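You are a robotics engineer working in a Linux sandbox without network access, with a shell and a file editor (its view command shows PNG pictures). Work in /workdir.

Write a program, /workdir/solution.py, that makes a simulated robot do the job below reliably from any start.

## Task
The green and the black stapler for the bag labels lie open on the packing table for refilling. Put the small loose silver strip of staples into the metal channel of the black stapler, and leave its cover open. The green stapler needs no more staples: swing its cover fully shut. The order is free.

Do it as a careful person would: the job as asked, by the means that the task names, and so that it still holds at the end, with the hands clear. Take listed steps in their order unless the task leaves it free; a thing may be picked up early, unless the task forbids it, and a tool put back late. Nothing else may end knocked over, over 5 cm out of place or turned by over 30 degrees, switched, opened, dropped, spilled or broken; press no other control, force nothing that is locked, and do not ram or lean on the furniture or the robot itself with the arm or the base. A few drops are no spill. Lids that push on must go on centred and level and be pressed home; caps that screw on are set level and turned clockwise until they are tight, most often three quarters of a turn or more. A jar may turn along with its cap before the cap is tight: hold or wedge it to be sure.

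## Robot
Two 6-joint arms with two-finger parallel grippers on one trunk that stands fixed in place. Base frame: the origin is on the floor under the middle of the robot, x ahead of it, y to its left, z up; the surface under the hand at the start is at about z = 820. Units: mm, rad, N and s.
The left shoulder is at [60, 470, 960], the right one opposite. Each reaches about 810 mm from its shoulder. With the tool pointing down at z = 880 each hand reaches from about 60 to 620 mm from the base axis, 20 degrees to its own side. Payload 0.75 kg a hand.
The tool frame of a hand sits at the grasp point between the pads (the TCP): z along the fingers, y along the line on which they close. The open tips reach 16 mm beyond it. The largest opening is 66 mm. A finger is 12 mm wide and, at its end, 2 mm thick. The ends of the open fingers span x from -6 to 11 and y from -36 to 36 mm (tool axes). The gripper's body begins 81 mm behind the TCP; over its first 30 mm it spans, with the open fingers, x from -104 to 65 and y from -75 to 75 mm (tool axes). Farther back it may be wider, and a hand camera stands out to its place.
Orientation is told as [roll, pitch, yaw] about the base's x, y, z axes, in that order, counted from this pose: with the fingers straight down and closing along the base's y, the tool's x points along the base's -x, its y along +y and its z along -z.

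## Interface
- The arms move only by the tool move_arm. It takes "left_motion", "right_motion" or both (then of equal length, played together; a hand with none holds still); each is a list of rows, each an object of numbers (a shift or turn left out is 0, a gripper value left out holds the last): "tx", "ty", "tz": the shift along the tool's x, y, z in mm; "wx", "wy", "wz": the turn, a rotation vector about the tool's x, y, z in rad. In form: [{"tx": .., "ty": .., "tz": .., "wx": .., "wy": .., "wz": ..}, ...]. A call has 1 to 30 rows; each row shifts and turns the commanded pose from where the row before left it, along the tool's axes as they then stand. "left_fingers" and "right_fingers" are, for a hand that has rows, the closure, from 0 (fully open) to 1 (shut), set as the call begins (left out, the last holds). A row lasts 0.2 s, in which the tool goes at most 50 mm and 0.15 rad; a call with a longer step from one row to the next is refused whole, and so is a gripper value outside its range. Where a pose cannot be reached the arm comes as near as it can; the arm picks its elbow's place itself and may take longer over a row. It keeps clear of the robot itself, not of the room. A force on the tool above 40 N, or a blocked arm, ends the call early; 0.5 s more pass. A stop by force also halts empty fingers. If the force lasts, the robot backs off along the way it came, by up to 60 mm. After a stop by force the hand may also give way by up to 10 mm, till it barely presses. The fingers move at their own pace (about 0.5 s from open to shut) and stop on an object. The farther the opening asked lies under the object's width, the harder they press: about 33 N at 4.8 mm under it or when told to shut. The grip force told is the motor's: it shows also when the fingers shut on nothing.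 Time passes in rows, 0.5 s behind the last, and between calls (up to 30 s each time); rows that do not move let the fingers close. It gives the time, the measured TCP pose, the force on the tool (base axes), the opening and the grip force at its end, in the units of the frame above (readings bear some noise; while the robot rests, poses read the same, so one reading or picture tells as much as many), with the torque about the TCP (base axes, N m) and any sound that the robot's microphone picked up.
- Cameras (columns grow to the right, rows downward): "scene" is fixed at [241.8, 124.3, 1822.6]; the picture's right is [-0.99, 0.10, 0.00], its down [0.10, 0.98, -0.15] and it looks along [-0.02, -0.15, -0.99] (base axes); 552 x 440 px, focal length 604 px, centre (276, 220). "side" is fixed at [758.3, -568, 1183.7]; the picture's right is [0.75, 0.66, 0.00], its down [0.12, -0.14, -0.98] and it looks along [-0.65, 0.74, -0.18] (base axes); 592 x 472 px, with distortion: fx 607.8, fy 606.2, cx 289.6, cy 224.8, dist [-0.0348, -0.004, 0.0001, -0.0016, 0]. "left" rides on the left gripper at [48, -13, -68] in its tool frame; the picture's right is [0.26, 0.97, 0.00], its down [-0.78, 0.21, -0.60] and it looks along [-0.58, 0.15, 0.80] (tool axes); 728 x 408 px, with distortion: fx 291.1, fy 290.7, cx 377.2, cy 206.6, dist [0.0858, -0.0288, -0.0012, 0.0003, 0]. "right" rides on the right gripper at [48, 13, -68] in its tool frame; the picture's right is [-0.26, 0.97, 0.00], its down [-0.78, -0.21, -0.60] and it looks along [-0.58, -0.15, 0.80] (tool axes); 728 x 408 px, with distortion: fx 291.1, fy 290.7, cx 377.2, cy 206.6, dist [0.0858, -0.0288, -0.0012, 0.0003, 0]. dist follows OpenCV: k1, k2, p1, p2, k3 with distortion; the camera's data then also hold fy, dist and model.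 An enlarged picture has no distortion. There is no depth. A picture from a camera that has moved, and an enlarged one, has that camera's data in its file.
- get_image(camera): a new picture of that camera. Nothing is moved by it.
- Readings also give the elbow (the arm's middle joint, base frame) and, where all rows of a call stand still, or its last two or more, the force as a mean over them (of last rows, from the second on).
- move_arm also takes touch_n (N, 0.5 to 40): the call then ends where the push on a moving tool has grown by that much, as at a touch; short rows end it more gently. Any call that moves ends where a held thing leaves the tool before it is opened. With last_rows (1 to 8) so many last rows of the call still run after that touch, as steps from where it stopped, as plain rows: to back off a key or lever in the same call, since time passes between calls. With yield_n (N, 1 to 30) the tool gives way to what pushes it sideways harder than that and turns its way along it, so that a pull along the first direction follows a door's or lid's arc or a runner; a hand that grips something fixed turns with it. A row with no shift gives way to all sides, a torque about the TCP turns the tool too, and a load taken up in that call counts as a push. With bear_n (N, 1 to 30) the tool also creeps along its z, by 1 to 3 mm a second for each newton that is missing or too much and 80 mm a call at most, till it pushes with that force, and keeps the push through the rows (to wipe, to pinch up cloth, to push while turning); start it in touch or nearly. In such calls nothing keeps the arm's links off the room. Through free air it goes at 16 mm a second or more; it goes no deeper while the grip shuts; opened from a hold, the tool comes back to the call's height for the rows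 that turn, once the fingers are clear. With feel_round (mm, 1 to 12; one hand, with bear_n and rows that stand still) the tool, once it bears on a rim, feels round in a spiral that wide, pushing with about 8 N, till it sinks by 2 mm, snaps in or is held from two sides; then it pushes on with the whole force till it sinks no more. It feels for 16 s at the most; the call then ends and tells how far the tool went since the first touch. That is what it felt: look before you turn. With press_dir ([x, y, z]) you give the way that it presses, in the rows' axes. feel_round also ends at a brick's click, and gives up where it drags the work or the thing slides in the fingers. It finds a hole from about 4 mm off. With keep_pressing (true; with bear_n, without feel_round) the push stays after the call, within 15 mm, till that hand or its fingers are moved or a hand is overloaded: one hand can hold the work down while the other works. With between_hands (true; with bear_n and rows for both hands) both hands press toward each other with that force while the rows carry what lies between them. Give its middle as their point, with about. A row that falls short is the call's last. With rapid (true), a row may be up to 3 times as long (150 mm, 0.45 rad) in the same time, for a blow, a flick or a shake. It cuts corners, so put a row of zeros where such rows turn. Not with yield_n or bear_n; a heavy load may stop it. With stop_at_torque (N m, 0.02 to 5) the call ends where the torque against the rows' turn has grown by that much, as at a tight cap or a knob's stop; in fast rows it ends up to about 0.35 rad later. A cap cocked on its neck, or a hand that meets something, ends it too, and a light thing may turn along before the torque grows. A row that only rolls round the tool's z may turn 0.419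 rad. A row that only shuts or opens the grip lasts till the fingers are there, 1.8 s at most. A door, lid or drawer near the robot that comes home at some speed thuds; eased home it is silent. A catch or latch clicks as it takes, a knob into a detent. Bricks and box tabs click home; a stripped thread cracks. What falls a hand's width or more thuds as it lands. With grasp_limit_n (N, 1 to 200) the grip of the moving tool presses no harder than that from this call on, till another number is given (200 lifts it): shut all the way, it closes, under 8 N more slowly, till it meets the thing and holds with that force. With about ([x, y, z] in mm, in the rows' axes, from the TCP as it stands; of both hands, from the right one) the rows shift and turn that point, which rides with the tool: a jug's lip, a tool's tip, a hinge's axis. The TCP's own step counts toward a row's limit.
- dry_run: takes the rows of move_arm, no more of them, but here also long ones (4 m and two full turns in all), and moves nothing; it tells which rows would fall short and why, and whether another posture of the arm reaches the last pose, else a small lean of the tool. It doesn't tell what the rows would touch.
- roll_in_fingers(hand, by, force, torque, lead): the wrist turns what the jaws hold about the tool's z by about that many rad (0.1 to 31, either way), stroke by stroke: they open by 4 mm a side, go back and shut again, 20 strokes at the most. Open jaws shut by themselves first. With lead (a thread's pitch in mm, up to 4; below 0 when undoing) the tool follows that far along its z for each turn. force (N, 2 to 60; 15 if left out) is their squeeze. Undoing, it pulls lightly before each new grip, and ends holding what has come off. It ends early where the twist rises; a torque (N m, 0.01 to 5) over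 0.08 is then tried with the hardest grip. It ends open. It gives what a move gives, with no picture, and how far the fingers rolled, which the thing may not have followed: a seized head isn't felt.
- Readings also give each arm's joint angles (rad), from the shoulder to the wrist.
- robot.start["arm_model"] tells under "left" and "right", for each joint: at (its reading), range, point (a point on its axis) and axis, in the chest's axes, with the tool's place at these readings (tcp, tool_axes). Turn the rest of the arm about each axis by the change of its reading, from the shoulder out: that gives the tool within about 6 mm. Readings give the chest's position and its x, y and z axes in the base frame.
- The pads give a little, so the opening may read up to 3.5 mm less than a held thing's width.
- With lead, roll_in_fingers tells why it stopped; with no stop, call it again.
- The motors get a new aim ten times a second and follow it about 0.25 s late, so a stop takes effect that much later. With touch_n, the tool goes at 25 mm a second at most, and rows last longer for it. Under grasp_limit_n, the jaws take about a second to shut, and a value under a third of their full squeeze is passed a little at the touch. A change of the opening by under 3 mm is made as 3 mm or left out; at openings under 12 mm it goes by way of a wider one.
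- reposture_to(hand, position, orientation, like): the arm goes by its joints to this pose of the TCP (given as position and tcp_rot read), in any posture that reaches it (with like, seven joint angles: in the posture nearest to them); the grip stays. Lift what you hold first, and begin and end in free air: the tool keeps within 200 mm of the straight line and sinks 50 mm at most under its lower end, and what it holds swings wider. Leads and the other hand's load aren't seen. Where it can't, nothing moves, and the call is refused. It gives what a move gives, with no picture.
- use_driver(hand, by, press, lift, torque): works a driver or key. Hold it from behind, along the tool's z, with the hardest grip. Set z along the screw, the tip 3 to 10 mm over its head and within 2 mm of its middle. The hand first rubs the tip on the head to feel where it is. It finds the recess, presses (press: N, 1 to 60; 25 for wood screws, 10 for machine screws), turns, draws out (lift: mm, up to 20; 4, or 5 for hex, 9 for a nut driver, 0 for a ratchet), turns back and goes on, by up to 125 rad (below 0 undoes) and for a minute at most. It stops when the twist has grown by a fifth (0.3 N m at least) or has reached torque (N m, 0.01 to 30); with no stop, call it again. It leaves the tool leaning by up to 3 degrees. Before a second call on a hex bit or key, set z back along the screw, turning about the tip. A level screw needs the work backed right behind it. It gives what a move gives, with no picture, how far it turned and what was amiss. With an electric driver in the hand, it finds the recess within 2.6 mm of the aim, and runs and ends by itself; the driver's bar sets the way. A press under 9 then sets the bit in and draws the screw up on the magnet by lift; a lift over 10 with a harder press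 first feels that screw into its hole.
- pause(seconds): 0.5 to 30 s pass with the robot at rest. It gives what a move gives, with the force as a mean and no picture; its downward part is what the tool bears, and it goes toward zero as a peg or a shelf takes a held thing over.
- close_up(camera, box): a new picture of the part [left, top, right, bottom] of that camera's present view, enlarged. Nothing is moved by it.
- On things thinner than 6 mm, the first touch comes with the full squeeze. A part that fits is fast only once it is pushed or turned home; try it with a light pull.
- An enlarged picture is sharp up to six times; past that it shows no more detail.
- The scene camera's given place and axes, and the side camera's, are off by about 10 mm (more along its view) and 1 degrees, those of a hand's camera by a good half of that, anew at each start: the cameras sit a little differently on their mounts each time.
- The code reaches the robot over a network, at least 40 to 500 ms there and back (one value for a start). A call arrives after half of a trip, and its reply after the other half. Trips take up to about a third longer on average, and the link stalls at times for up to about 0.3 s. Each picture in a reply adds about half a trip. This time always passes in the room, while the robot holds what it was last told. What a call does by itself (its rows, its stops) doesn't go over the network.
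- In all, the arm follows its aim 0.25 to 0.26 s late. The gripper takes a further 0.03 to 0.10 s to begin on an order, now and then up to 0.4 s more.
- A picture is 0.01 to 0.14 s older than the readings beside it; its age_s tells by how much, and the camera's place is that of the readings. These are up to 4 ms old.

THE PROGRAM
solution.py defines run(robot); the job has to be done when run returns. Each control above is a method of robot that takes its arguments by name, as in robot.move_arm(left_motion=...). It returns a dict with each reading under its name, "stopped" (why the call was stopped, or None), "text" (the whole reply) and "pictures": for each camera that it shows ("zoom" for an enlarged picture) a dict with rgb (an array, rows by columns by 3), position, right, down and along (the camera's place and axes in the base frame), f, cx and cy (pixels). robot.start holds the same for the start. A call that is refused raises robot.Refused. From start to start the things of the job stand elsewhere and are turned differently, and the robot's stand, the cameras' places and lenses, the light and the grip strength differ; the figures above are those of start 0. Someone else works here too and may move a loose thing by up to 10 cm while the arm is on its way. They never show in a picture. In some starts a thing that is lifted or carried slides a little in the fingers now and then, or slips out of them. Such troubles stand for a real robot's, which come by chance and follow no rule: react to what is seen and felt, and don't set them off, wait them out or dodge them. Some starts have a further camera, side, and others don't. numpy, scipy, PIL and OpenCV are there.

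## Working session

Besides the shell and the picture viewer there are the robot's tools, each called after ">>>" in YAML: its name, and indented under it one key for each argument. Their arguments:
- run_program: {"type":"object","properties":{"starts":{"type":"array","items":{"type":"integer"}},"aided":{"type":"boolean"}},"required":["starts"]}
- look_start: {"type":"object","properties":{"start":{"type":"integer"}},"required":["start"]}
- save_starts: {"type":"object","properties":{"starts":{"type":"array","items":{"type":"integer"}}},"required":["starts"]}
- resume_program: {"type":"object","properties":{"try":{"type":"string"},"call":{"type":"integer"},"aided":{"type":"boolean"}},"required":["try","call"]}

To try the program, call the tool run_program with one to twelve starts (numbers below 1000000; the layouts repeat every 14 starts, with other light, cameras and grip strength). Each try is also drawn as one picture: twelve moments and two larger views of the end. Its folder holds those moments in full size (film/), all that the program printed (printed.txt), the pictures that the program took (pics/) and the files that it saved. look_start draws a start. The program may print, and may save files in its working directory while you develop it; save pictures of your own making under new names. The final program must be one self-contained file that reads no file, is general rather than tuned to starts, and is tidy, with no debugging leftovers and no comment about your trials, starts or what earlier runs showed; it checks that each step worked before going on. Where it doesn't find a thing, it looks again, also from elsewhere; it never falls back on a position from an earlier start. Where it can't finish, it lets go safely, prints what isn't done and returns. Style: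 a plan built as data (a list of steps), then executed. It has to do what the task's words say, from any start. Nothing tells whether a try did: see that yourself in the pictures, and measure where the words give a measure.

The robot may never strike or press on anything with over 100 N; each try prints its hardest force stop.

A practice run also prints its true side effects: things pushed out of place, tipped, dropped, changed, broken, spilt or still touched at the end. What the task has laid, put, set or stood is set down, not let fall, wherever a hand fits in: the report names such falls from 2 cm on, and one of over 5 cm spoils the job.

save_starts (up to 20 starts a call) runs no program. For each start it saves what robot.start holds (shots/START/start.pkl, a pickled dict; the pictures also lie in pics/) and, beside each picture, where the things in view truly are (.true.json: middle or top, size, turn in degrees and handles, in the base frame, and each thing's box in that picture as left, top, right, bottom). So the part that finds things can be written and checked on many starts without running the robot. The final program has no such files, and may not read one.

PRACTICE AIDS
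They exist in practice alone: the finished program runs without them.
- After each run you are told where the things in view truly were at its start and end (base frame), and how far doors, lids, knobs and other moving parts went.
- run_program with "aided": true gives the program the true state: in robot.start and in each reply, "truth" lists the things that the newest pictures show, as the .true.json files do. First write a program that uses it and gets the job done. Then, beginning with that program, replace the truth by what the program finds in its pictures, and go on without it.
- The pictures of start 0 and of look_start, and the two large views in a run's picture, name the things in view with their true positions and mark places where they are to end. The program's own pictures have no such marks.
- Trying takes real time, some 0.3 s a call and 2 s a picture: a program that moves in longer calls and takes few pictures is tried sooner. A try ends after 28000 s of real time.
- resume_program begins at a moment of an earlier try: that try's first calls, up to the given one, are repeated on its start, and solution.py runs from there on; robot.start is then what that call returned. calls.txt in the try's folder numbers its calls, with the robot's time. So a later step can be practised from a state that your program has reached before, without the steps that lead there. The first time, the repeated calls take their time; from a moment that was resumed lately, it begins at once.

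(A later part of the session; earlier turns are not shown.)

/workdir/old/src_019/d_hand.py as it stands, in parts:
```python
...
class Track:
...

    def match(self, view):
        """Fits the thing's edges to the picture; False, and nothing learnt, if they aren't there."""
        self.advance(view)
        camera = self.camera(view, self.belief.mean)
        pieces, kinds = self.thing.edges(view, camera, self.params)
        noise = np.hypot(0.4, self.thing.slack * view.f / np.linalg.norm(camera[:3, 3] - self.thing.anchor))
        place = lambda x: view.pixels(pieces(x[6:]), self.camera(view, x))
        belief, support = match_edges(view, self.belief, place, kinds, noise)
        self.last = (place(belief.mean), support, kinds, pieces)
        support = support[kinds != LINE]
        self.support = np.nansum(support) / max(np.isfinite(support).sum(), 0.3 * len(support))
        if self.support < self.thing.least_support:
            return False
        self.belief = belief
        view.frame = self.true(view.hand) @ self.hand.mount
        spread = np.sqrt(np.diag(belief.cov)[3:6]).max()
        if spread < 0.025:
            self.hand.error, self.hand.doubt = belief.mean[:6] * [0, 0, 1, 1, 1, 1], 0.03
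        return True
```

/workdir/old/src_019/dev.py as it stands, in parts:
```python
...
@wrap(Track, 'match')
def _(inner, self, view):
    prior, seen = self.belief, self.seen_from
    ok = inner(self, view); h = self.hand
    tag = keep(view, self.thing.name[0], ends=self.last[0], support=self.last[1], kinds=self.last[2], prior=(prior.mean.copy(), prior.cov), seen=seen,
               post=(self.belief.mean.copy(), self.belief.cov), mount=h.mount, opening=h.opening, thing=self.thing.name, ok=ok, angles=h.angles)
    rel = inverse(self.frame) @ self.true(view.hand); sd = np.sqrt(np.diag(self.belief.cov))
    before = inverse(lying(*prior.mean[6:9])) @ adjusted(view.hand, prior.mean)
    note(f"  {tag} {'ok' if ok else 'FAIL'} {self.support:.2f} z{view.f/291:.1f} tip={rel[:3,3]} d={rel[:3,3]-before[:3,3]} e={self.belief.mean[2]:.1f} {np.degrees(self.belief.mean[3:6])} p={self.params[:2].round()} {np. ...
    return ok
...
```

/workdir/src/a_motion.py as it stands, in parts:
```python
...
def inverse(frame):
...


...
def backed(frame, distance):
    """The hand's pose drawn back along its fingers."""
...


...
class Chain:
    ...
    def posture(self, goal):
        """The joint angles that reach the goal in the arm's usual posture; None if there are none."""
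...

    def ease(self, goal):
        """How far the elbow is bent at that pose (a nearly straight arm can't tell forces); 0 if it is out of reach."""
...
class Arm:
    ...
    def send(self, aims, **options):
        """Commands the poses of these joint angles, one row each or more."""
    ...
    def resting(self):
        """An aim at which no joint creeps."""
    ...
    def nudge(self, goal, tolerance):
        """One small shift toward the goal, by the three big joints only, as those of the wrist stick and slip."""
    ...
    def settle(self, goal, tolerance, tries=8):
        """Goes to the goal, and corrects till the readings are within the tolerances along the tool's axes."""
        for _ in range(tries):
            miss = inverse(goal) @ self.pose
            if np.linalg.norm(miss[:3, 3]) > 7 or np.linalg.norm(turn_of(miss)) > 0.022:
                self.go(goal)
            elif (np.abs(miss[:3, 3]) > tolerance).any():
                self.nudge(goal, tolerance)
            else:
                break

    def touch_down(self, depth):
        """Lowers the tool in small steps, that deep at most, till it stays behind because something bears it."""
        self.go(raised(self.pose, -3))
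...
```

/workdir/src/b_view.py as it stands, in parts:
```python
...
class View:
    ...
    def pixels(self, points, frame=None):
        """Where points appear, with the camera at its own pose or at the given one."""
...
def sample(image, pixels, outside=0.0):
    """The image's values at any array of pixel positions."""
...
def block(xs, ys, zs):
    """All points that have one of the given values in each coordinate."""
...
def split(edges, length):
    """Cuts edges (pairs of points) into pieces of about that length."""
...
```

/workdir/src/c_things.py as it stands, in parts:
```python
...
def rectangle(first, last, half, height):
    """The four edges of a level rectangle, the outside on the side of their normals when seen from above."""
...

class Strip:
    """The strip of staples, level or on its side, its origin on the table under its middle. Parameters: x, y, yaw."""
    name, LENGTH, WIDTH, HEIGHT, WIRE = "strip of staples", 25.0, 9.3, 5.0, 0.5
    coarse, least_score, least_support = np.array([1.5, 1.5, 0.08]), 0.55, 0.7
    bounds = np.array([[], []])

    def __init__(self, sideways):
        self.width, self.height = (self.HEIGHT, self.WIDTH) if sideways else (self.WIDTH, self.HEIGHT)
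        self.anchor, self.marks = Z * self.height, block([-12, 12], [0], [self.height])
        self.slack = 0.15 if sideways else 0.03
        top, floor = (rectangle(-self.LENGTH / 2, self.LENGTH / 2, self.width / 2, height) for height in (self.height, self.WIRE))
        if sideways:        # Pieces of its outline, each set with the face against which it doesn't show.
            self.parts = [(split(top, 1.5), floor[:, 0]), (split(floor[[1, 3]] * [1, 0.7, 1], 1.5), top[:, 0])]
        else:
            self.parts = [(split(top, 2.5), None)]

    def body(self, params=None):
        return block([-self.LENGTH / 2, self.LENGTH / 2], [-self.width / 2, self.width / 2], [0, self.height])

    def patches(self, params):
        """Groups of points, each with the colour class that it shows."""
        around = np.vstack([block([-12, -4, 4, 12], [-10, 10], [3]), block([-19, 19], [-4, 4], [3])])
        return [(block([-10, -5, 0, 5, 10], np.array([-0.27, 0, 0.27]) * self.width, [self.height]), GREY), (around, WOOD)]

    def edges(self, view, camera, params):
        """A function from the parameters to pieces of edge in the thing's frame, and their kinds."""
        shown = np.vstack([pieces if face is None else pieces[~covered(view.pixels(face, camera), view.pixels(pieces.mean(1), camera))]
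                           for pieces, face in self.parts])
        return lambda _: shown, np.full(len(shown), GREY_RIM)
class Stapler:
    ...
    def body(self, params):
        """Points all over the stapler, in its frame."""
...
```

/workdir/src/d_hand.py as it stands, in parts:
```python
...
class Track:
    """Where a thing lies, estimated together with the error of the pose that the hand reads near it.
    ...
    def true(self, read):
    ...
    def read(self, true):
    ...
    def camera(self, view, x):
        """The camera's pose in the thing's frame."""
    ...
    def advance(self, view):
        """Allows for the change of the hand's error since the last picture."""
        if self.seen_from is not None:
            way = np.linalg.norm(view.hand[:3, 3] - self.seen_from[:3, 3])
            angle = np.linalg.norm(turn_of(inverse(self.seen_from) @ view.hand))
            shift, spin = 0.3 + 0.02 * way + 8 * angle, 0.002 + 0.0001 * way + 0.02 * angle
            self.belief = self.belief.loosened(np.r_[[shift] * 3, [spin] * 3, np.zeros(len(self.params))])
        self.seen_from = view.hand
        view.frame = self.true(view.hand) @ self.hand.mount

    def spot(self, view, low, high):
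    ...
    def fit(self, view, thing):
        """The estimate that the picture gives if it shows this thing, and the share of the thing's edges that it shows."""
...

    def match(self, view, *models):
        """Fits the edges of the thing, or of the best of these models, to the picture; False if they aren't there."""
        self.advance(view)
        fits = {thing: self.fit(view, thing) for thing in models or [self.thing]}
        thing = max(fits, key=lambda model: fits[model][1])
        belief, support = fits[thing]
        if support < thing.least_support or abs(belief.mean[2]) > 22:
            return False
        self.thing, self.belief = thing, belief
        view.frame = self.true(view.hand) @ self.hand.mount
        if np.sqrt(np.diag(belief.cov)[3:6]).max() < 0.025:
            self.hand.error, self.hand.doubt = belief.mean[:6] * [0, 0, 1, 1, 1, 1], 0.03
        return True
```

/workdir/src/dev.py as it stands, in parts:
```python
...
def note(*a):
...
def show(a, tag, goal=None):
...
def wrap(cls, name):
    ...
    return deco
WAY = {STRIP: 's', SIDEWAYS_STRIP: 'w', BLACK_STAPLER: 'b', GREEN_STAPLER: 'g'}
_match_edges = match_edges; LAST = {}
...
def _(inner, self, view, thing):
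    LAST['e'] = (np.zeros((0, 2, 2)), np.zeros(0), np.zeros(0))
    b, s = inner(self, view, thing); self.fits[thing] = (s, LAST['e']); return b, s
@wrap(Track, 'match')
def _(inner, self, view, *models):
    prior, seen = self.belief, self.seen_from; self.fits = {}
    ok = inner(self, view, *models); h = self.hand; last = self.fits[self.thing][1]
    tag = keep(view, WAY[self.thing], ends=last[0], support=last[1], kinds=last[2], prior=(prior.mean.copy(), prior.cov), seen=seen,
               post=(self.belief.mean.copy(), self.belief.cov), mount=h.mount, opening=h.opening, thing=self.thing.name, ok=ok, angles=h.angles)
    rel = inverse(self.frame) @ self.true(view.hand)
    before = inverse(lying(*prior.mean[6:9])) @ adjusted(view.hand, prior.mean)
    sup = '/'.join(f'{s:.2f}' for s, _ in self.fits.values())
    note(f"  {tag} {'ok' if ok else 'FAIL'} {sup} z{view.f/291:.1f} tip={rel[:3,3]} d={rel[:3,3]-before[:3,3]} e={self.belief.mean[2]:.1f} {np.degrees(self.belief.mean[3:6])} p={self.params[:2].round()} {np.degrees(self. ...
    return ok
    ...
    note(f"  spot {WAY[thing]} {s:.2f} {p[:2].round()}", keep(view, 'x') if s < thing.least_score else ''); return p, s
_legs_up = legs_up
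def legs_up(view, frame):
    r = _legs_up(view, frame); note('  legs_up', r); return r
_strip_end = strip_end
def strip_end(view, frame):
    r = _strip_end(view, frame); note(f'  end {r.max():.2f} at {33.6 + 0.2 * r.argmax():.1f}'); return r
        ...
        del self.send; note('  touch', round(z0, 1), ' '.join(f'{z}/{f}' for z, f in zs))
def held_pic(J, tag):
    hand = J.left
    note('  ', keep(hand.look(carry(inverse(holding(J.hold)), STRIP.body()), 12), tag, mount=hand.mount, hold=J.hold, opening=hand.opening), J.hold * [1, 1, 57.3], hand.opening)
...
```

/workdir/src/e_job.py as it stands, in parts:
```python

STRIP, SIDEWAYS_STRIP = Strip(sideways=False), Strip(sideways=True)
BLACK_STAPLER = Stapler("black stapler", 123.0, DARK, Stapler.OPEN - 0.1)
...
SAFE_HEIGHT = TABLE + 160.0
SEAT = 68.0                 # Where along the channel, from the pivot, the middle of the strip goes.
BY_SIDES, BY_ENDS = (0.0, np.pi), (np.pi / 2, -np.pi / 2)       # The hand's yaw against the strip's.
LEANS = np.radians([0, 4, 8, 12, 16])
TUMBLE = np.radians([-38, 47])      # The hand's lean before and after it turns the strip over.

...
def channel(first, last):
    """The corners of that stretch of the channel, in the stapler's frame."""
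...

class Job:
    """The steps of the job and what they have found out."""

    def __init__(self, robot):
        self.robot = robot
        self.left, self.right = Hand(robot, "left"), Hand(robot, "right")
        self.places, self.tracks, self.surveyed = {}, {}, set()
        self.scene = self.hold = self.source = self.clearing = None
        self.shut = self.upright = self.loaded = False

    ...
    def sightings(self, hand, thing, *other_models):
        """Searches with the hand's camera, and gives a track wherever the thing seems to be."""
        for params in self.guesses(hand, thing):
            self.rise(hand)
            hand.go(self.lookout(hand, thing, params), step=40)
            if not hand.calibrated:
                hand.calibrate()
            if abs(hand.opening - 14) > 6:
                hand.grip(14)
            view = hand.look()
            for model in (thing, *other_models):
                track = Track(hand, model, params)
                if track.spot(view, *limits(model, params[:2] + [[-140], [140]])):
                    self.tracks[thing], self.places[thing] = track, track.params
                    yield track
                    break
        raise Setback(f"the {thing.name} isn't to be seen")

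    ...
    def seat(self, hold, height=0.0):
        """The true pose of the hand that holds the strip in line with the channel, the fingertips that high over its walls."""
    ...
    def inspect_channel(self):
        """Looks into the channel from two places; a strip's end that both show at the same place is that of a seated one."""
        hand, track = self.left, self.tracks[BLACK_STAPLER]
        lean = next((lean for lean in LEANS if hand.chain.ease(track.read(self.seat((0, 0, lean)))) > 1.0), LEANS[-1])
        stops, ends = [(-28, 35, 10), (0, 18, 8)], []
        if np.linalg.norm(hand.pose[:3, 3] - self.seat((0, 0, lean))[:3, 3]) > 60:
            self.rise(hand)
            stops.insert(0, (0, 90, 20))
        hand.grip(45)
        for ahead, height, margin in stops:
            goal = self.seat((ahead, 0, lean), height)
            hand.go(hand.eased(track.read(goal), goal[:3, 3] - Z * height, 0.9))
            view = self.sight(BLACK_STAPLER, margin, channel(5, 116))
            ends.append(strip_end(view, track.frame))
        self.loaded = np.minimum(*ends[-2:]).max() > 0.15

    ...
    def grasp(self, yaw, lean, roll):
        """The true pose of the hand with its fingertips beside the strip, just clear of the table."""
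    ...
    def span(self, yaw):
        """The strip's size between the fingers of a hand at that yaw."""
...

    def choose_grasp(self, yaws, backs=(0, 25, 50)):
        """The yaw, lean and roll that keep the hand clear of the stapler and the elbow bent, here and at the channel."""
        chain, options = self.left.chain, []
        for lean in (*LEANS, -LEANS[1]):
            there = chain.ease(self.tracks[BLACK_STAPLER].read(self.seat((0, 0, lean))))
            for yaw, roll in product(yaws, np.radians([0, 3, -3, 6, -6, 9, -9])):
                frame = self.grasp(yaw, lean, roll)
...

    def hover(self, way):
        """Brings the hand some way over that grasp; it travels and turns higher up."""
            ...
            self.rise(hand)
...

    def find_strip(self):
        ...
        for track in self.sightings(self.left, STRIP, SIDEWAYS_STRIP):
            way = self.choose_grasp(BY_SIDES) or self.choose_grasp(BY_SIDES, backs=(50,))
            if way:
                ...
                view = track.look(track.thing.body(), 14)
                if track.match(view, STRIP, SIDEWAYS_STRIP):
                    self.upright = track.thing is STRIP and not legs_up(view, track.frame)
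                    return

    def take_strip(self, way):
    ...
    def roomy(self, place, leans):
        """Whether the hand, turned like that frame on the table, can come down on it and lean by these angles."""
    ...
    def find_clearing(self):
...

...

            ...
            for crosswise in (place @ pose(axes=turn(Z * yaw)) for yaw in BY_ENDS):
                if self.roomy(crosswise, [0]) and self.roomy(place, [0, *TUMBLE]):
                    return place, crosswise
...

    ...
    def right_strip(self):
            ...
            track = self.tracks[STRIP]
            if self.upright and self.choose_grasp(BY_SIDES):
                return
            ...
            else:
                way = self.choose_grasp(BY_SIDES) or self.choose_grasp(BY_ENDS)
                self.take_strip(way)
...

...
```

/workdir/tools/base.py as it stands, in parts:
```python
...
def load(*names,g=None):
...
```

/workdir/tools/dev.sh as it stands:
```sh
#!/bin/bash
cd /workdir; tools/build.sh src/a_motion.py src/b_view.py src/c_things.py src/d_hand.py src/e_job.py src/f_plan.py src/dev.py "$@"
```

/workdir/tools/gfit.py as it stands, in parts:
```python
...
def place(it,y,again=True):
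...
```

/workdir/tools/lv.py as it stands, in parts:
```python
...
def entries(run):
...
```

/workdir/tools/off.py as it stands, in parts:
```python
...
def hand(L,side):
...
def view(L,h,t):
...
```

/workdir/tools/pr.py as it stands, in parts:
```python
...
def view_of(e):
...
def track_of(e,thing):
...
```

```bash
cd /workdir && sed -n '/^> find_strip/,$p' runs/024_start17/dev.txt | grep -v "^  [0-9]*b \|  end " | cut -c1-230 | sed 's/ d=\[[^]]*\]//'
```

```text
> find_strip 37.0 7.3
  spot s 1.00 [448.  47.] 
  6s ok 1.00 z1.0 tip=[-60.    3.4 164.3] e=-6.7 [ 1.1  0.3 -1.8] p=[444.  49.] [-37.]
  7s ok 1.00/0.80 z3.8 tip=[-10.1   1.   56.5] e=-3.5 [ 0.1 -0.7 -1.9] p=[448.  45.] [-36.9]
  legs_up False
clearing [280. 250. 820.] [0. 0. 0.] [ 0.  0. 90.]
  way [0. 8. 0.]
  8s ok 1.00 z3.2 tip=[-5.9 -0.5 53. ] e=-3.4 [ 0.  -0.8 -1.9] p=[448.  45.] [-36.9]
  9s ok 1.00 z3.6 tip=[-3.6 -0.  25.1] e=-2.9 [ 0.1 -0.6 -1.9] p=[448.  45.] [-36.9]
  10s ok 1.00 z3.8 tip=[-1.4  0.9 10.1] e=-2.5 [ 0.2 -0.6 -1.9] p=[448.  45.] [-36.9]
  11s ok 1.00 z4.1 tip=[-1.8  0.3  1.1] e=-2.4 [ 0.2 -0.6 -1.8] p=[448.  45.] [-36.8]
   12held [-2.2  0.2  7.6] 8.3
> set_down 74.9 7.3
  touch 838.3 836.2/4 834.0/6 833.0/5 832.8/6 830.8/6 828.8/7 826.8/7 826.2/6 824.1/7 822.8/9 822.5/11 822.3/9
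   13last [-2.2  0.2  7.6] 8.3
> find_strip 105.2 7.3
  spot s 1.00 [285. 244.] 
  14s ok 1.00 z1.0 tip=[  4.2  27.6 172. ] e=-6.5 [ 0.9  0.7 -1.8] p=[282. 245.] [89.7]
  15s ok 1.00/0.88 z3.7 tip=[ 8.9 -2.1 58.1] e=-2.4 [ 0.  -0.3 -1.9] p=[285. 242.] [90.]
  legs_up False
> tumble_strip 124.5 7.3
  way [-90. -38.   0.]
  16s ok 1.00 z4.0 tip=[ -1.5 -33.1  48.5] e=-1.8 [-0.5 -0.5 -1.5] p=[285. 242.] [90.1]
  17s ok 1.00 z4.6 tip=[  1.  -15.   22.4] e=-1.5 [-0.9 -0.5 -0.9] p=[285. 242.] [90.5]
  18s ok 1.00 z5.2 tip=[-0.9 -5.  10.2] e=-1.2 [-1.  -0.3 -1.1] p=[285. 242.] [90.3]
  19s ok 1.00 z5.7 tip=[0.2 0.7 4.6] e=-1.1 [-1.1 -0.3 -1.1] p=[285. 242.] [90.2]
   20held [ -1.    4.  -37.8] 24.3
  touch 842.9 841.3/7 838.8/7 837.4/6 835.4/7 833.0/7 831.3/7 829.9/7 829.4/8 829.1/11
   21last [ -1.    4.  -37.8] 24.3
> survey 182.4 7.3
> inspect_channel 182.4 7.3
> find_strip 197.0 7.3
  spot s 0.91 [282. 244.] 
  25s FAIL 0.29 z1.0 tip=[ -1.8  22.8 177.9] e=-1.3 [ 0.9  0.1 -2. ] p=[282. 244.] [88.7]
  spot w 0.99 [281. 245.] 
  26w ok 0.96 z1.0 tip=[ -1.9  21.  174.7] e=-4.4 [ 0.9  0.1 -2. ] p=[280. 245.] [88.9]
  27w ok 0.63/1.00 z3.8 tip=[10.1 -1.5 60.6] e=-1.7 [ 0.7  0.1 -2. ] p=[281. 244.] [89.]
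> tumble_strip 213.1 7.3
  way [-90. -38.   0.]
  28w ok 1.00 z4.3 tip=[ -1.1 -30.   48.1] e=-1.9 [-0.9  0.1 -1.5] p=[281. 243.] [89.1]
  29w ok 1.00 z5.1 tip=[ -0.6 -13.6  24.1] e=-1.5 [-1.1 -0.2 -1.1] p=[281. 243.] [89.4]
  30w ok 1.00 z5.9 tip=[-0.3 -5.1 13. ] e=-1.3 [-1.1 -0.3 -1.4] p=[281. 243.] [89.2]
  31w ok 1.00 z6.0 tip=[-0.1  0.4  7.1] e=-1.3 [-1.1 -0.4 -1.4] p=[281. 243.] [89.1]
   32held [ -0.8   6.4 -37.8] 24.3
  touch 846.1 843.7/7 843.2/6 840.8/7 838.8/7 837.9/7 835.6/8 834.9/7 833.0/6 830.6/7 829.8/6 829.3/9 828.8/16 828.9/19
   33last [ -0.8   6.4 -37.8] 24.0
> find_strip 267.4 7.3
  spot s 1.00 [282. 239.] 
  34s ok 1.00 z1.0 tip=[ -2.1 -24.9 173.3] e=-4.3 [ 0.7  0.8 -2. ] p=[279. 239.] [-90.5]
  35s ok 1.00/0.88 z3.7 tip=[-10.8   0.4  55.6] e=-2.2 [-3.3  0.2 -1.9] p=[280. 234.] [-90.1]
  legs_up True
> tumble_strip 282.4 7.3
  way [ 90. -38.   0.]
  36s ok 1.00 z4.1 tip=[ 2.7 25.2 55.3] e=4.8 [-0.7 -5.3 -1.3] p=[283. 234.] [-90.1]
  37s ok 1.00 z4.6 tip=[ 0.7 16.  20.3] e=4.3 [-0.7 -6.2 -0.9] p=[283. 234.] [-89.8]
  38s ok 1.00 z5.3 tip=[ 0.2  6.1 10.8] e=3.3 [ 0.1 -6.5 -0.9] p=[283. 234.] [-89.6]
  39s ok 1.00 z5.9 tip=[0.9 4.1 8.6] e=2.9 [ 0.5 -7.  -0.8] p=[283. 234.] [-89.4]
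    ! t=318.5 p=[287.4 236.3 825. ] F=30 op=33.6 elbow=1.70 lag=[13 29 15 -1 -2 -2]  
   40held [  0.2   7.6 -38.6] 24.0
    STOP t=341.1 p=[276.8 242.8 828.1] F=2 op=0.0 elbow=2.40 lag=[0 0 0 0 0 0] stopped in row 15 (left hand): the held thing left the tool; the commanded pose is now the measured one stopped in row 15 (left hand): the held thing l
SETBACK tumble_strip the left arm was stopped in row 15 (left hand): the held thing left the tool
> let_go 341.1 7.3
> survey 345.2 7.3
> inspect_channel 345.2 7.3
> find_strip 356.5 7.3
  spot s 1.00 [275. 244.] 
  44s ok 1.00 z1.0 tip=[ -2.5 -22.1 173.1] e=-4.6 [ 0.4  0.6 -2.1] p=[273. 243.] [-88.9]
  45s ok 1.00/0.92 z3.7 tip=[-9.1  1.2 56.5] e=-2.4 [-3.5  0.1 -2. ] p=[274. 237.] [-88.5]
  legs_up True
> tumble_strip 371.3 7.3
  way [ 90. -38.   0.]
  46s ok 1.00 z3.9 tip=[-0.2 27.4 50.8] e=5.1 [-1.6 -5.6 -1.1] p=[277. 237.] [-88.5]
  47s ok 1.00 z4.6 tip=[ 0.5 17.8 20.9] e=4.4 [-1.1 -6.2 -1.2] p=[277. 237.] [-88.6]
  48s ok 1.00 z5.2 tip=[0.2 6.4 9.7] e=3.4 [-0.2 -6.3 -0.9] p=[277. 237.] [-88.]
    ! t=398.6 p=[282.1 240.5 824.8] F=33 op=33.3 elbow=1.75 lag=[16 16 17 -1 -2  2]  
    ! t=402.0 p=[282.1 240.6 824.8] F=32 op=33.0 elbow=1.75 lag=[19 24 18 -5 -1  3]  
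  49s ok 1.00 z5.9 tip=[0.7 5.3 8.8] e=3.1 [ 0.3 -6.9 -0.9] p=[277. 237.] [-87.9]
    ! t=414.9 p=[281.4 241.  824.9] F=30 op=33.0 elbow=1.76 lag=[21 29 17 -8 -6  1]  
    ! t=416.7 p=[281.4 241.  824.9] F=34 op=33.0 elbow=1.76 lag=[21 30 17 -9 -7 -6]  
   50held [  1.7   7.8 -38.4] 24.0
    ! t=437.3 p=[273.6 244.9 827.2] F=33 op=24.0 elbow=2.50 lag=[  1  33   9 -16 -17  18]  
    ! t=438.7 p=[273.9 244.8 827.3] F=37 op=24.0 elbow=2.50 lag=[ -1  38   8 -14 -19  19]  
  touch 831.7 828.9/17 828.4/16 828.0/18 827.5/22 827.3/28 827.2/32 827.3/35
   51last [  1.7   7.8 -38.4] 24.0
    STOP t=440.6 p=[273.9 247.6 827.7] F=7 op=29.8 elbow=2.51 lag=[0 0 0 0 0 0] stopped in row 1 (left hand): the force on the tool passed its limit at 73 N (the readings are from after the stop); the commanded pose is now the mea
SETBACK tumble_strip the left arm was stopped in row 1 (left hand): the force on the tool passed its limit at 73 N (the readings are from after the stop)
> let_go 440.6 7.3
> set_down 443.6 7.3
  touch 829.3 827.8/12 827.7/16 827.5/19 827.4/22 827.3/23 827.4/27
   52last [  1.7   7.8 -38.4] 29.4
> survey 463.3 7.3
> inspect_channel 463.3 7.3
> find_strip 475.6 7.3
  spot s 1.00 [270. 248.] 
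  56s ok 1.00 z1.0 tip=[ -5.5  19.7 173.2] e=-3.9 [ 0.6  0.7 -2.1] p=[268. 247.] [91.]
  57s ok 1.00/0.88 z3.8 tip=[10.6 -2.8 58.4] e=-2.4 [-3.4  0.1 -2. ] p=[269. 241.] [91.5]
  legs_up True
> tumble_strip 490.3 7.3
  way [-90. -38.   0.]
  58s ok 1.00 z4.0 tip=[ -0.7 -26.9  53.2] e=5.1 [-1.1 -5.6 -1.3] p=[272. 241.] [91.5]
  59s ok 1.00 z4.6 tip=[ -0.1 -15.9  21. ] e=4.6 [-0.9 -6.4 -1.1] p=[272. 241.] [91.7]
  60s ok 1.00 z5.3 tip=[-0.6 -5.4  9.8] e=3.3 [-0.  -6.6 -1. ] p=[272. 241.] [91.9]
  61s ok 1.00 z5.9 tip=[-0.6 -4.7  8.7] e=3.2 [ 0.4 -7.2 -1. ] p=[272. 241.] [92.1]
    ! t=528.1 p=[276.8 244.8 825.3] F=32 op=33.0 elbow=1.78 lag=[19 30 16 -8 -3  4]  stops so far: 1, the hardest at 73 N
    ! t=529.8 p=[276.8 244.8 825.2] F=32 op=33.0 elbow=1.78 lag=[19 30 16 -8 -5  2]  stops so far: 1, the hardest at 73 N
    ! t=533.2 p=[276.8 244.8 825.3] F=30 op=33.0 elbow=1.78 lag=[ 20  29  17 -10  -5   1]  stops so far: 1, the hardest at 73 N
SETBACK tumble_strip the fingers don't hold the strip
> let_go 541.7 7.3
```

```bash
cd /workdir && python3 - <<'EOF'
p='src/c_things.py'; s=open(p).read()
a=s.index('class Strip:'); b=s.index('    def body(self, params=None):')
s=s[:a]+'''class Strip:
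    """The strip of staples in one of the ways it can lie, its origin on the table under its middle. Parameters: x, y, yaw."""
    name, LENGTH, WIDTH, HEIGHT, WIRE = "strip of staples", 25.0, 9.3, 5.0, 0.5
    coarse, least_score, least_support = np.array([1.5, 1.5, 0.08]), 0.55, 0.7
    bounds = np.array([[], []])

    def __init__(self, way):
        end = self.LENGTH / 2
        self.width, self.height = (self.HEIGHT, self.WIDTH) if way == "sideways" else (self.WIDTH, self.HEIGHT)
        self.anchor, self.marks = Z * self.height, block([-12, 12], [0], [self.height])
        self.slack = 0.15 if way == "sideways" else 0.03
        top, floor = (rectangle(-end, end, self.width / 2, height) for height in (self.height, self.WIRE))
        floor_ends = split(floor[[1, 3]] * [1, 0.7, 1], 1.5)
        if way == "upright":        # Pieces of its outline, each set with the face against which it doesn't show.
            self.parts = [(split(top, 2.5), None)]
        elif way == "sideways":
            self.parts = [(split(top, 1.5), floor[:, 0]), (floor_ends, top[:, 0])]
        else:
            self.parts = [(split(top[[0, 2]], 2.5), None), (floor_ends, None)]

'''+s[b:]
a=s.index('def legs_up(view, frame):'); b=s.index('def strip_end(view, frame):')
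s=s[:a]+'''def legs_up(view, camera):
    """Whether a level strip, seen lengthwise from that pose in its frame, lies on its back: its legs then stand out beyond it."""
    points = block(-np.sign(camera[0, 3]) * np.linspace(13.3, 14.5, 7), np.arange(-80, 81) / 10, [Strip.HEIGHT])
    silvery = np.log(sample(view.soft, view.pixels(points, camera), 8.0)).reshape(7, -1, 3).mean(0) @ [-0.7, 0.3, 1.3]
    ridges = silvery[12:-12] - np.maximum(silvery[:-24], silvery[24:])
    return min(ridges[:35].max(), ridges[-35:].max()) > 0.13


'''+s[b:]
open(p,'w').write(s)

p='src/d_hand.py'; s=open(p).read()
a=s.index('    def match(self, view, *models):'); b=s.index('        view.frame = self.true(view.hand) @ self.hand.mount\n        if np.sqrt')
s=s[:a]+'''    def match(self, view):
        """Fits the thing's edges to the picture; False, and nothing learnt, if they aren't there at the table's height."""
        self.advance(view)
        belief, support = self.fit(view, self.thing)
        if support < self.thing.least_support or abs(belief.mean[2]) > 22:
            return False
        self.belief = belief
'''+s[b:]
open(p,'w').write(s)

p='src/e_job.py'; s=open(p).read()
s=s.replace('STRIP, SIDEWAYS_STRIP = Strip(sideways=False), Strip(sideways=True)','STRIP, SIDEWAYS_STRIP, UPTURNED_STRIP = Strip("upright"), Strip("sideways"), Strip("upturned")')
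s=s.replace('''                if track.match(view, STRIP, SIDEWAYS_STRIP):
                    self.upright = track.thing is STRIP and not legs_up(view, track.frame)
                    return
''','''                track.thing = way_up(track, view)
                if track.match(view):
                    return
''')
s=s.replace('''class Job:''','''def way_up(track, view):
    """The model of the strip that suits a close, lengthwise view of it."""
    track.advance(view)
    level, support = track.fit(view, STRIP)
    if track.fit(view, SIDEWAYS_STRIP)[1] > support:
        return SIDEWAYS_STRIP
    return UPTURNED_STRIP if legs_up(view, track.camera(view, level.mean)) else STRIP


class Job:''')
s=s.replace('if self.upright and self.choose_grasp(BY_SIDES):','if track.thing is STRIP and self.choose_grasp(BY_SIDES):')
s=s.replace('self.shut = self.upright = self.loaded = False','self.shut = self.loaded = False')
open(p,'w').write(s)

p='src/a_motion.py'; s=open(p).read()
s=s.replace('''along the tool's axes."""
        for _ in range(tries):''','''along the tool's axes.

        If it doesn't get there, something may be in the way: it stops pushing and forgets the lags learnt meanwhile."""
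        lag = self.lag.copy()
        for _ in range(tries):''')
s=s.replace('''                self.nudge(goal, tolerance)
            else:
                break
''','''                self.nudge(goal, tolerance)
            else:
                return
        self.lag = lag
        self.send([self.resting()])
''')
s=s.replace('''< 0.8):
                return
''','''< 0.8):
                return self.send([self.resting()])
''')
open(p,'w').write(s)

p='src/dev.py'; s=open(p).read()
s=s.replace("SIDEWAYS_STRIP: 'w',","SIDEWAYS_STRIP: 'w', UPTURNED_STRIP: 'u',").replace("def _(inner, self, view, *models):","def _(inner, self, view):").replace("inner(self, view, *models)","inner(self, view)")
s=s.replace("b, s = inner(self, view, thing); self.fits[thing]","b, s = inner(self, view, thing); self.fits = getattr(self, 'fits', {}); self.fits[thing]")
s=s.replace("_strip_end = strip_end","_way_up = way_up\ndef way_up(track, view):\n    track.fits = {}; r = _way_up(track, view); note('  way_up', WAY[r], [round(s, 2) for s, _ in track.fits.values()]); return r\n_strip_end = strip_end")
s=s.replace("_legs_up = legs_up\ndef legs_up(view, frame):\n    r = _legs_up(view, frame); note('  legs_up', r); return r\n","")
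s=s.replace("def held_pic(","""@wrap(Arm, 'settle')
def _(inner, self, goal, tolerance):
    inner(self, goal, tolerance); miss = (inverse(goal) @ self.pose)[:3, 3]
    if (np.abs(miss) > tolerance).any(): note('  unsettled', miss, tolerance)
def held_pic(""")
open(p,'w').write(s)
EOF
tools/dev.sh src/t_tumble.py; cd tools; cat > up.py <<'EOF'
from pr import *
# replay the upturned sequences with the upturned model
for run,idx in (('024_start17',range(35,40)),('024_start17',range(57,62)),('023_start0',range(43,48)),('023_start0',range(35,40))):
    L=entries(run); t=track_of(L[idx[0]],STRIP)
    for k,i in enumerate(idx):
        v=view_of(L[i])
        if k==0: t.thing=way_up(t,v); print(run,t.thing is UPTURNED_STRIP)
        t.advance(v); b,s=t.fit(v,t.thing); t.belief=b
        print('  ',i,'%.2f'%s,(inverse(t.frame)@t.true(v.hand))[:3,3],'e=%.1f'%b.mean[2],np.degrees(b.mean[3:6]))
EOF
python3 up.py
```

```text
024_start17 True
   35 1.00 [-9.67  0.23 55.73] e=-2.1 [ 0.09  0.05 -2.  ]
   36 1.00 [ 3.16 28.2  48.61] e=-1.9 [-0.31 -0.24 -1.64]
   37 1.00 [ 0.62 15.95 14.59] e=-1.5 [-0.98 -0.38 -1.21]
   38 1.00 [0.01 5.4  6.12] e=-1.4 [-1.09 -0.31 -1.3 ]
   39 1.00 [0.76 3.21 4.25] e=-1.5 [-1.16 -0.25 -1.31]
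024_start17 True
   57 1.00 [ 9.3  -2.62 58.52] e=-2.3 [-0.06  0.07 -2.11]
   58 1.00 [ -1.58 -29.77  46.22] e=-1.9 [-0.39 -0.37 -1.73]
   59 1.00 [ -0.14 -15.91  15.17] e=-1.2 [-1.09 -0.47 -1.21]
   60 1.00 [-0.5  -4.62  5.11] e=-1.3 [-1.2  -0.38 -1.17]
   61 1.00 [-0.47 -3.85  4.28] e=-1.3 [-1.26 -0.34 -1.18]
023_start0 True
   43 1.00 [ 9.2   1.04 57.97] e=0.5 [-1.49  3.85  5.05]
   44 1.00 [ 9.42  1.66 57.33] e=0.2 [-1.6   3.57  5.08]
   45 1.00 [ 2.56  0.57 22.78] e=0.2 [-1.57  3.04  5.13]
   46 1.00 [ 1.81 -0.84  9.47] e=0.3 [-1.4   2.96  4.9 ]
   47 1.00 [ 2.2  -1.18  0.6 ] e=0.3 [-1.35  2.8   4.92]
023_start0 True
   35 1.00 [-6.58 -1.43 56.9 ] e=-0.0 [-1.55  3.86  5.05]
   36 1.00 [-0.75  1.9  55.89] e=-0.3 [-1.82  3.46  5.24]
   37 1.00 [-2.29  0.55 22.05] e=-0.3 [-1.79  2.9   5.58]
   38 1.00 [-1.25  0.51  9.46] e=0.2 [-1.61  2.64  5.7 ]
   39 1.00 [-0.66  0.95  0.72] e=0.4 [-1.51  2.59  5.67]
```

>>> run_program:
  starts: [17]

```text
start 17: the program ran to its end; ended at 520 s after 298 calls; force stops 0; side effects: none; picture: runs/025_start17/film.png
truly, at the start (base frame, mm): staple strip middle [446.0, 44.0, 822.0], turned 143.0 degrees; black stapler staple channel top [432.0, -22.0, 848.0], turned -45.0 degrees; green stapler cover middle [350.0, -170.0, 865.0], turned to 125.0 degrees (shut 4.0, open 125.0); green stapler magazine middle [415.0, -235.0, 843.0], turned to 14.0 degrees (shut 14.0, open 0.0); green stapler middle [412.0, -232.0, 835.0], turned -45.0 degrees; sweet bun middle [610.0, 492.0, 839.0]; sweet bun middle [603.0, 550.0, 839.0]; paper label middle [536.0, 318.0, 820.0], its own corners [[502.0, 315.0, 820.0], [517.0, 290.0, 820.0], [570.0, 321.0, 820.0], [555.0, 346.0, 820.0]], 100% lying open; paper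 label middle [540.0, 300.0, 820.0], its own corners [[507.0, 292.0, 820.0], [526.0, 269.0, 820.0], [573.0, 308.0, 820.0], [554.0, 331.0, 821.0]], 100% lying open; sweet bun middle [547.0, 669.0, 839.0]; black stapler magazine middle [422.0, -12.0, 845.0], turned to 14.0 degrees (shut 14.0, open 0.0); paper label middle [532.0, 272.0, 820.0], its own corners [[525.0, 306.0, 821.0], [501.0, 287.0, 820.0], [539.0, 238.0, 820.0], [563.0, 257.0, 820.0]], 100% lying open; paper label middle [548.0, 276.0, 821.0], its own corners [[552.0, 242.0, 821.0], [577.0, 258.0, 821.0], [544.0, 310.0, 821.0], [519.0, 294.0, 821.0]], 100% lying open; sweet bun middle [666.0, 497.0, 839.0]; open film bag middle [664.0, 527.0, 835.0]; paper label middle [568.0, 282.0, 820.0], its own corners [[568.0, 248.0, 820.0], [595.0, 261.0, 820.0], [568.0, 316.0, 821.0], [541.0, 303.0, 821.0]], 100% lying open
truly, at the end (base frame, mm): staple strip middle [416.0, -5.0, 844.0], turned -45.0 degrees; black stapler staple channel top [433.0, -23.0, 848.0], turned -45.0 degrees; green stapler cover middle [350.0, -170.0, 865.0], turned to 125.0 degrees (shut 4.0, open 125.0); green stapler magazine middle [415.0, -235.0, 843.0], turned to 14.0 degrees (shut 14.0, open 0.0); sweet bun middle [603.0, 550.0, 839.0]; sweet bun middle [610.0, 492.0, 839.0]; green stapler middle [412.0, -232.0, 835.0], turned -45.0 degrees; sweet bun middle [546.0, 727.0, 839.0]; paper label middle [536.0, 318.0, 820.0], its own corners [[502.0, 315.0, 820.0], [517.0, 290.0, 820.0], [570.0, 321.0, 820.0], [555.0, 346.0, 820.0]], 100% lying open; label drawer middle [462.0, 610.0, 725.0], slid to 0.0 (shut 0.0, open 300.0); sweet bun middle [604.0, 670.0, 839.0]; paper label middle [540.0, 300.0, 820.0], its own corners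 [[507.0, 292.0, 820.0], [526.0, 269.0, 820.0], [573.0, 308.0, 820.0], [554.0, 331.0, 821.0]], 100% lying open; foil wrapper middle [468.0, -564.0, 708.0], its own corners [[419.0, -537.0, 700.0], [429.0, -603.0, 700.0], [517.0, -585.0, 701.0], [509.0, -527.0, 700.0]], 90% lying open; open film bag middle [576.0, 727.0, 835.0]
truly, parts that move: green stapler cover turns from 4 (shut) to 125 (open) degrees: 125 at the start, 125 to 125 on the way, 125 at the end; green stapler magazine turns from 14 (shut) to 0 (open) degrees: 14 at the start, 14 to 14 on the way, 14 at the end; black stapler magazine turns from 14 (shut) to 0 (open) degrees: 14 at the start, 12.9 to 14 on the way, 14 at the end; black stapler cover turns from 4 (shut) to 125 (open) degrees: 125 at the start, 125 to 125 on the way, 125 at the end; label drawer slides from 0 (shut) to 300 (open) mm: 0 at the start, 0 to 0 on the way, 0 at the end; staple drawer slides from 0 (shut) to 300 (open) mm: 0 at the start, 0 to 0 on the way, 0 at the end
True
```

```bash
cd /workdir && mkdir -p old/src_025 && cp src/*.py old/src_025/ && grep -n "way_up\|unsettled\|touch\|SETBACK\|STOP\|^>" runs/025_start17/dev.txt | cut -c1-150; tail -14 runs/025_start17/dev.txt | cut -c1-170; cd tools; python3 lv.py 025_start17 2 0.9 -- 2>/dev/null; python3 lv.py 025_start17 2 0.9 -4r -3r -2r -1r
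```

```text
1:> survey 0.0 0.0
2:> overview 0.0 0.0
11:> inspect_channel 23.7 7.3
18:> find_strip 36.8 7.3
21:  way_up s [np.float64(1.0), np.float64(0.83)]
31:> set_down 73.2 7.3
32:    STOP t=79.4 p=[412.  166.7 855.6] F=2 op=0.0 elbow=1.63 lag=[0 0 0 0 0 0] stopped in row 15 (left hand): the held thing left the tool; the comm
33:SETBACK set_down the left arm was stopped in row 15 (left hand): the held thing left the tool
34:SETBACK upset the left arm was stopped in row 15 (left hand): the held thing left the tool
35:> let_go 79.4 7.3
36:> find_strip 83.3 7.3
39:  way_up s [np.float64(1.0), np.float64(0.92)]
47:> set_down 112.1 7.3
48:  touch 839.3 835.5/3 835.3/5 832.8/7 832.0/7 830.8/6 829.0/6 827.5/7 825.9/6 824.6/8 824.3/15 823.9/16 823.8/3
50:> find_strip 143.0 7.3
53:  way_up s [np.float64(1.0), np.float64(0.88)]
55:> tumble_strip 160.7 7.3
62:  touch 839.8 835.3/6 834.1/7 833.2/7 831.8/8 831.7/10 830.9/10 830.4/13 830.0/14 829.5/14 829.2/17 829.1/-6
64:> survey 208.4 7.3
65:> inspect_channel 208.4 7.3
72:> find_strip 222.7 7.3
77:  way_up w [np.float64(0.63), np.float64(1.0)]
79:> tumble_strip 239.2 7.3
86:  touch 847.0 843.5/5 843.0/7 841.5/6 840.0/6 837.9/6 836.6/7 835.3/6 833.6/7 831.7/6 831.3/7 829.4/7 829.1/8 828.9/11 828.8/0
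88:> find_strip 296.6 7.3
91:  way_up u [np.float64(1.0), np.float64(0.88)]
93:> tumble_strip 311.8 7.3
100:  touch 838.7 836.9/5 834.8/7 833.0/6 832.1/5 830.8/7 830.3/9 829.2/12 829.1/16 829.0/18 829.0/3
102:> find_strip 362.1 7.3
105:  way_up w [np.float64(0.54), np.float64(1.0)]
107:> tumble_strip 378.7 7.3
114:  touch 842.4 838.7/7 837.1/6 835.2/6 833.5/7 833.4/7 831.7/6 830.3/6 829.1/10 829.1/11 829.0/15 829.0/0
116:> find_strip 441.7 7.3
119:  way_up s [np.float64(1.0), np.float64(0.92)]
121:> pick_strip 456.8 7.3
128:> carry_strip 472.3 7.3
130:> insert_strip 480.2 7.3
135:> inspect_channel 506.1 7.3
  62s ok 1.00 z4.0 tip=[1.7 0.3 1.1] d=[-0.1 -0.3  0.1] e=-1.4 [ 0.3 -0.8 -1.9] p=[285. 235.] [90.9]
   63held [-0.4  0.9  3.8] 8.3
> carry_strip 472.3 7.3
  64b ok 0.98 z1.5 tip=[62.9  1.  38.2] d=[-0.   0.1 -0.3] e=-1.4 [ 0.9 -0.  -1.9] p=[379.  37.] [-44.8 136.8  14.3]
> insert_strip 480.2 7.3
  65b ok 0.94 z2.2 tip=[62.5 -0.1 36. ] d=[-0.2 -0.  -0. ] e=-1.4 [ 0.9 -0.  -1.9] p=[379.  37.] [-44.8 136.8  14.3]
  66b ok 0.85 z2.2 tip=[62.5 -0.4 32.9] d=[ 0.2 -0.1  0.1] e=-1.4 [ 0.8  0.  -2. ] p=[379.  37.] [-44.8 136.7  14.3]
   67last [-0.4  0.9  3.8] 8.3
  release [2.78, -0.24, -1.17] [0.4 0.6 0.4] [2.71, 1.06, -1.36]
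> inspect_channel 506.1 7.3
  68b ok 0.98 z1.6 tip=[28.   0.7 55.9] d=[-1.9 -0.2  1. ] e=-0.3 [ 0.9  0.1 -2. ] p=[380.  36.] [-44.8 136.7  14.3]
  end 0.78 at 35.0
  69b ok 1.00 z1.7 tip=[60.3  0.8 50.7] d=[ 0.6  0.4 -0.9] e=-1.2 [ 0.8  0.1 -2.1] p=[380.  36.] [-44.9 136.7  14.3]
  end 0.58 at 35.2
```

View /workdir/view/m.png

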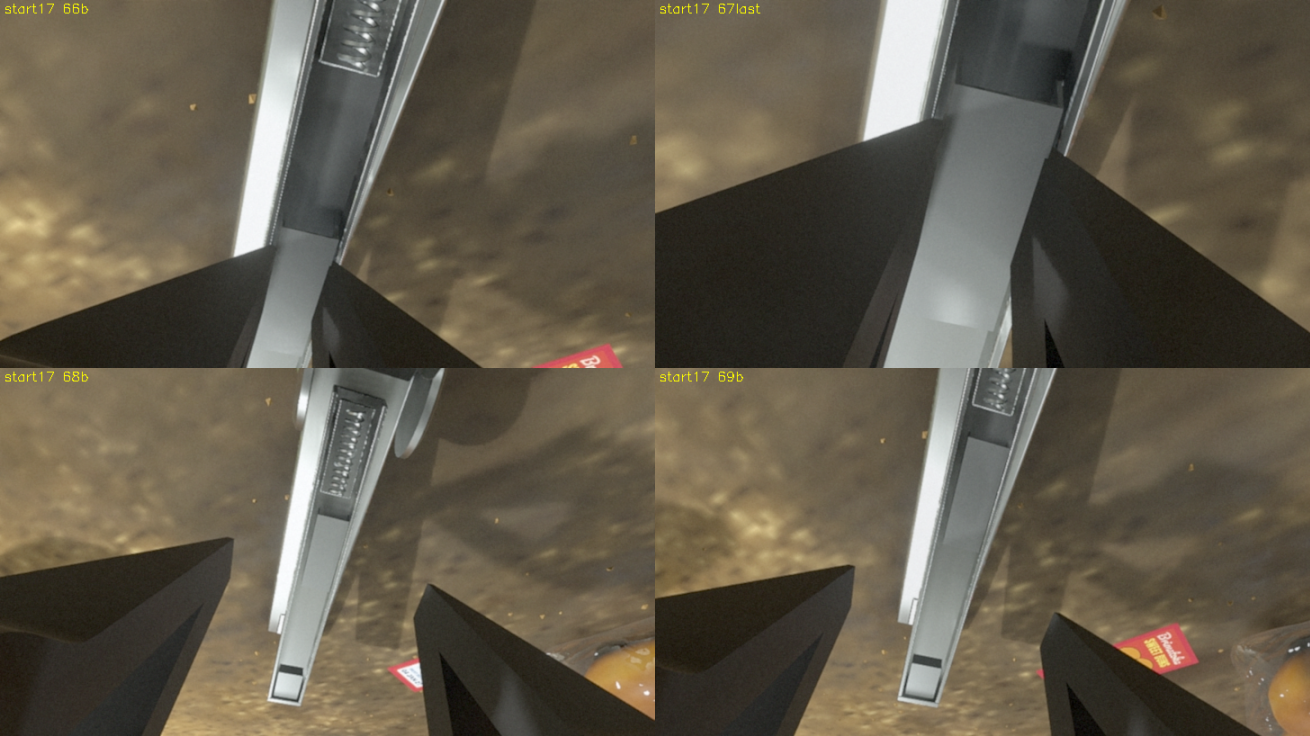

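```bash
cd /workdir && python3 - <<'EOF'
p='src/e_job.py'; s=open(p).read()
s=s.replace("SEAT = 68.0 ","SEAT = 73.0 ")
s=s.replace("LEANS = np.radians([0, 4, 8, 12, 16])\n","LEANS = np.radians([0, 4, 8, 12, 16, -4])       # With these the hand also fits in at the channel.\nSTEEP_LEANS = np.radians([0, 8, 16, 24, 32, -8, -16, -24])\n")
s=s.replace("> 1.0), LEANS[-1])","> 1.0), LEANS.max())")
a=s.index('    def choose_grasp('); b=s.index('    def hover(self, way):')
s=s[:a]+'''    def choose_grasp(self, yaws=BY_SIDES, leans=LEANS):
        """The yaw, lean and roll that keep the hand clear of the stapler and the elbow bent, here and at the channel."""
        chain, options = self.left.chain, []
        for lean in leans:
            there = chain.ease(self.tracks[BLACK_STAPLER].read(self.seat((0, 0, lean)))) if leans is LEANS else 1.0
            for yaw, roll in product(yaws, np.radians([0, 3, -3, 6, -6, 9, -9])):
                frame = self.grasp(yaw, lean, roll)
                angles = chain.posture(self.tracks[STRIP].read(frame))
                room = min(self.room(backed(frame, back), self.span(yaw) + 9) for back in (0, 25, 50))
                if angles is not None and angles[2] > 0.7 and room > 2:
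                    cost = (15 * max(0.95 - angles[2], 0) + 15 * max(0.95 - there, 0) + max(20 - room, 0) / 6
                            + 3 * abs(lean) + 10 * abs(roll) + 0.1 * angles[5] ** 2 + 0.2 * abs(angles[5] - self.left.angles[5]))
                    options.append((cost, yaw, lean, roll))
        return min(options)[1:] if options else None

    def any_grasp(self):
        """A grasp that will do at least to fetch the strip to a better place."""
        return self.choose_grasp() or self.choose_grasp(BY_SIDES + BY_ENDS, STEEP_LEANS)

'''+s[b:]
s=s.replace("way = self.choose_grasp(BY_SIDES) or self.choose_grasp(BY_SIDES, backs=(50,))","way = self.any_grasp()")
s=s.replace("way = self.choose_grasp(BY_SIDES) or self.choose_grasp(BY_ENDS)","way = self.any_grasp()")
s=s.replace("self.choose_grasp(BY_SIDES)","self.choose_grasp()")
s=s.replace("self.roomy(crosswise, [0])","self.roomy(crosswise, [0, STEEP_LEANS.max()])")
s=s.replace("isn't to be seen","isn't to be found within reach")
open(p,'w').write(s)
EOF
grep -n "choose_grasp\|any_grasp" src/e_job.py; cd tools; python3 clr.py | tr '\n' ';'; cat > feas.py <<'EOF'
from base import *
load('a_motion','b_view','c_things','d_hand','e_job',g=globals())
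class R: pass
def job(n,pv):
    r=R(); r.start=pickle.load(open(f'/workdir/shots/{n}/start.pkl','rb')); J=Job(r)
    J.tracks[BLACK_STAPLER]=Track(J.left,BLACK_STAPLER,[*pv,np.radians(-45),np.radians(137.6),np.radians(14)]); return J
PV={9:(330,30),1:(330,-20),3:(380,30),11:(380,30),12:(380,30),7:(380,-20),8:(380,-20),10:(380,-20)}
print()
for n in range(14):
    J=job(n,PV.get(n,(330,80))); T=None
    for f in sorted(glob.glob(f'/workdir/shots/{n}/**/*.true.json',recursive=True)):
        d=json.load(open(f)); d=d if isinstance(d,list) else d.get('things',d)
        for t in d:
            if 'strip' in str(t.get('name','')): T=t
    if T is None: print(n,'none'); continue
    mid=T.get('middle'); turn_=[v for k,v in T.items() if 'turn' in k][0]
    J.tracks[STRIP]=Track(J.left,STRIP,[*mid[:2],np.radians(turn_)]); w=J.choose_grasp()
    if w is None: print(n,mid,turn_,'indirect',np.degrees(J.any_grasp())); continue
    print(n,mid,turn_,np.degrees(w),'elbow %.2f there %.2f room %.0f, at channel %.0f'%(J.left.chain.ease(J.grasp(*w)),J.left.chain.ease(J.seat((0,0,w[1]))),J.room(J.grasp(*w),18),min(J.room(J.seat((a,0,w[1]),h),45) for a,h in ((-28,35),(0,90),(0,18)))))
J=job(7,(380,-20))
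for x in range(540,239,-30):
    row=''
    for y in range(180,-121,-30):
        for yaw in (0,60,120):
            J.tracks[STRIP]=Track(J.left,STRIP,[x,y,np.radians(yaw)]); row+='+' if J.choose_grasp() else 'r' if J.any_grasp() else '.'
        row+=' '
    print(x,row)
EOF
time python3 feas.py
```

```text
215:    def choose_grasp(self, yaws=BY_SIDES, leans=LEANS):
230:    def any_grasp(self):
232:        return self.choose_grasp() or self.choose_grasp(BY_SIDES + BY_ENDS, STEEP_LEANS)
247:            way = self.any_grasp()
341:            if track.thing is STRIP and self.choose_grasp():
349:                way = self.any_grasp()
356:        self.take_strip(self.choose_grasp())
0 [310. 340.] -30.0 -120.0 0.2;1 [280. 220.] -150.0 -60.0 0.2;2 [340. 400.] 60.0 -30.0 0.6;3 [310. 280.] 0.0 -90.0 0.1;4 [340. 400.] -90.0 -0.0 0.2;5 [280. 310.] 30.0 -60.0 0.4;6 [280. 310.] 30.0 -60.0 1.0;7 [280. 220.] 0.0 -90.0 0.1;8 [310. 280.] 0.0 -90.0 0.1;9 [280. 280.] 30.0 -60.0 1.3;10 [280. 250.] 60.0 -30.0 0.1;11 [310. 280.] 0.0 -90.0 0.1;12 [310. 280.] -30.0 60.0 0.2;13 [340. 400.] -90.0 -0.0 1.0;Traceback (most recent call last):
  File "/workdir/tools/feas.py", line 16, in <module>
    mid=T.get('middle'); turn_=[v for k,v in T.items() if 'turn' in k][0]
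                               ~~~~~~~~~~~~~~~~~~~~~~~~~~~~~~~~~~~~~~~^^^
IndexError: list index out of range

real	0m0.399s
user	0m0.562s
sys	0m0.048s
```

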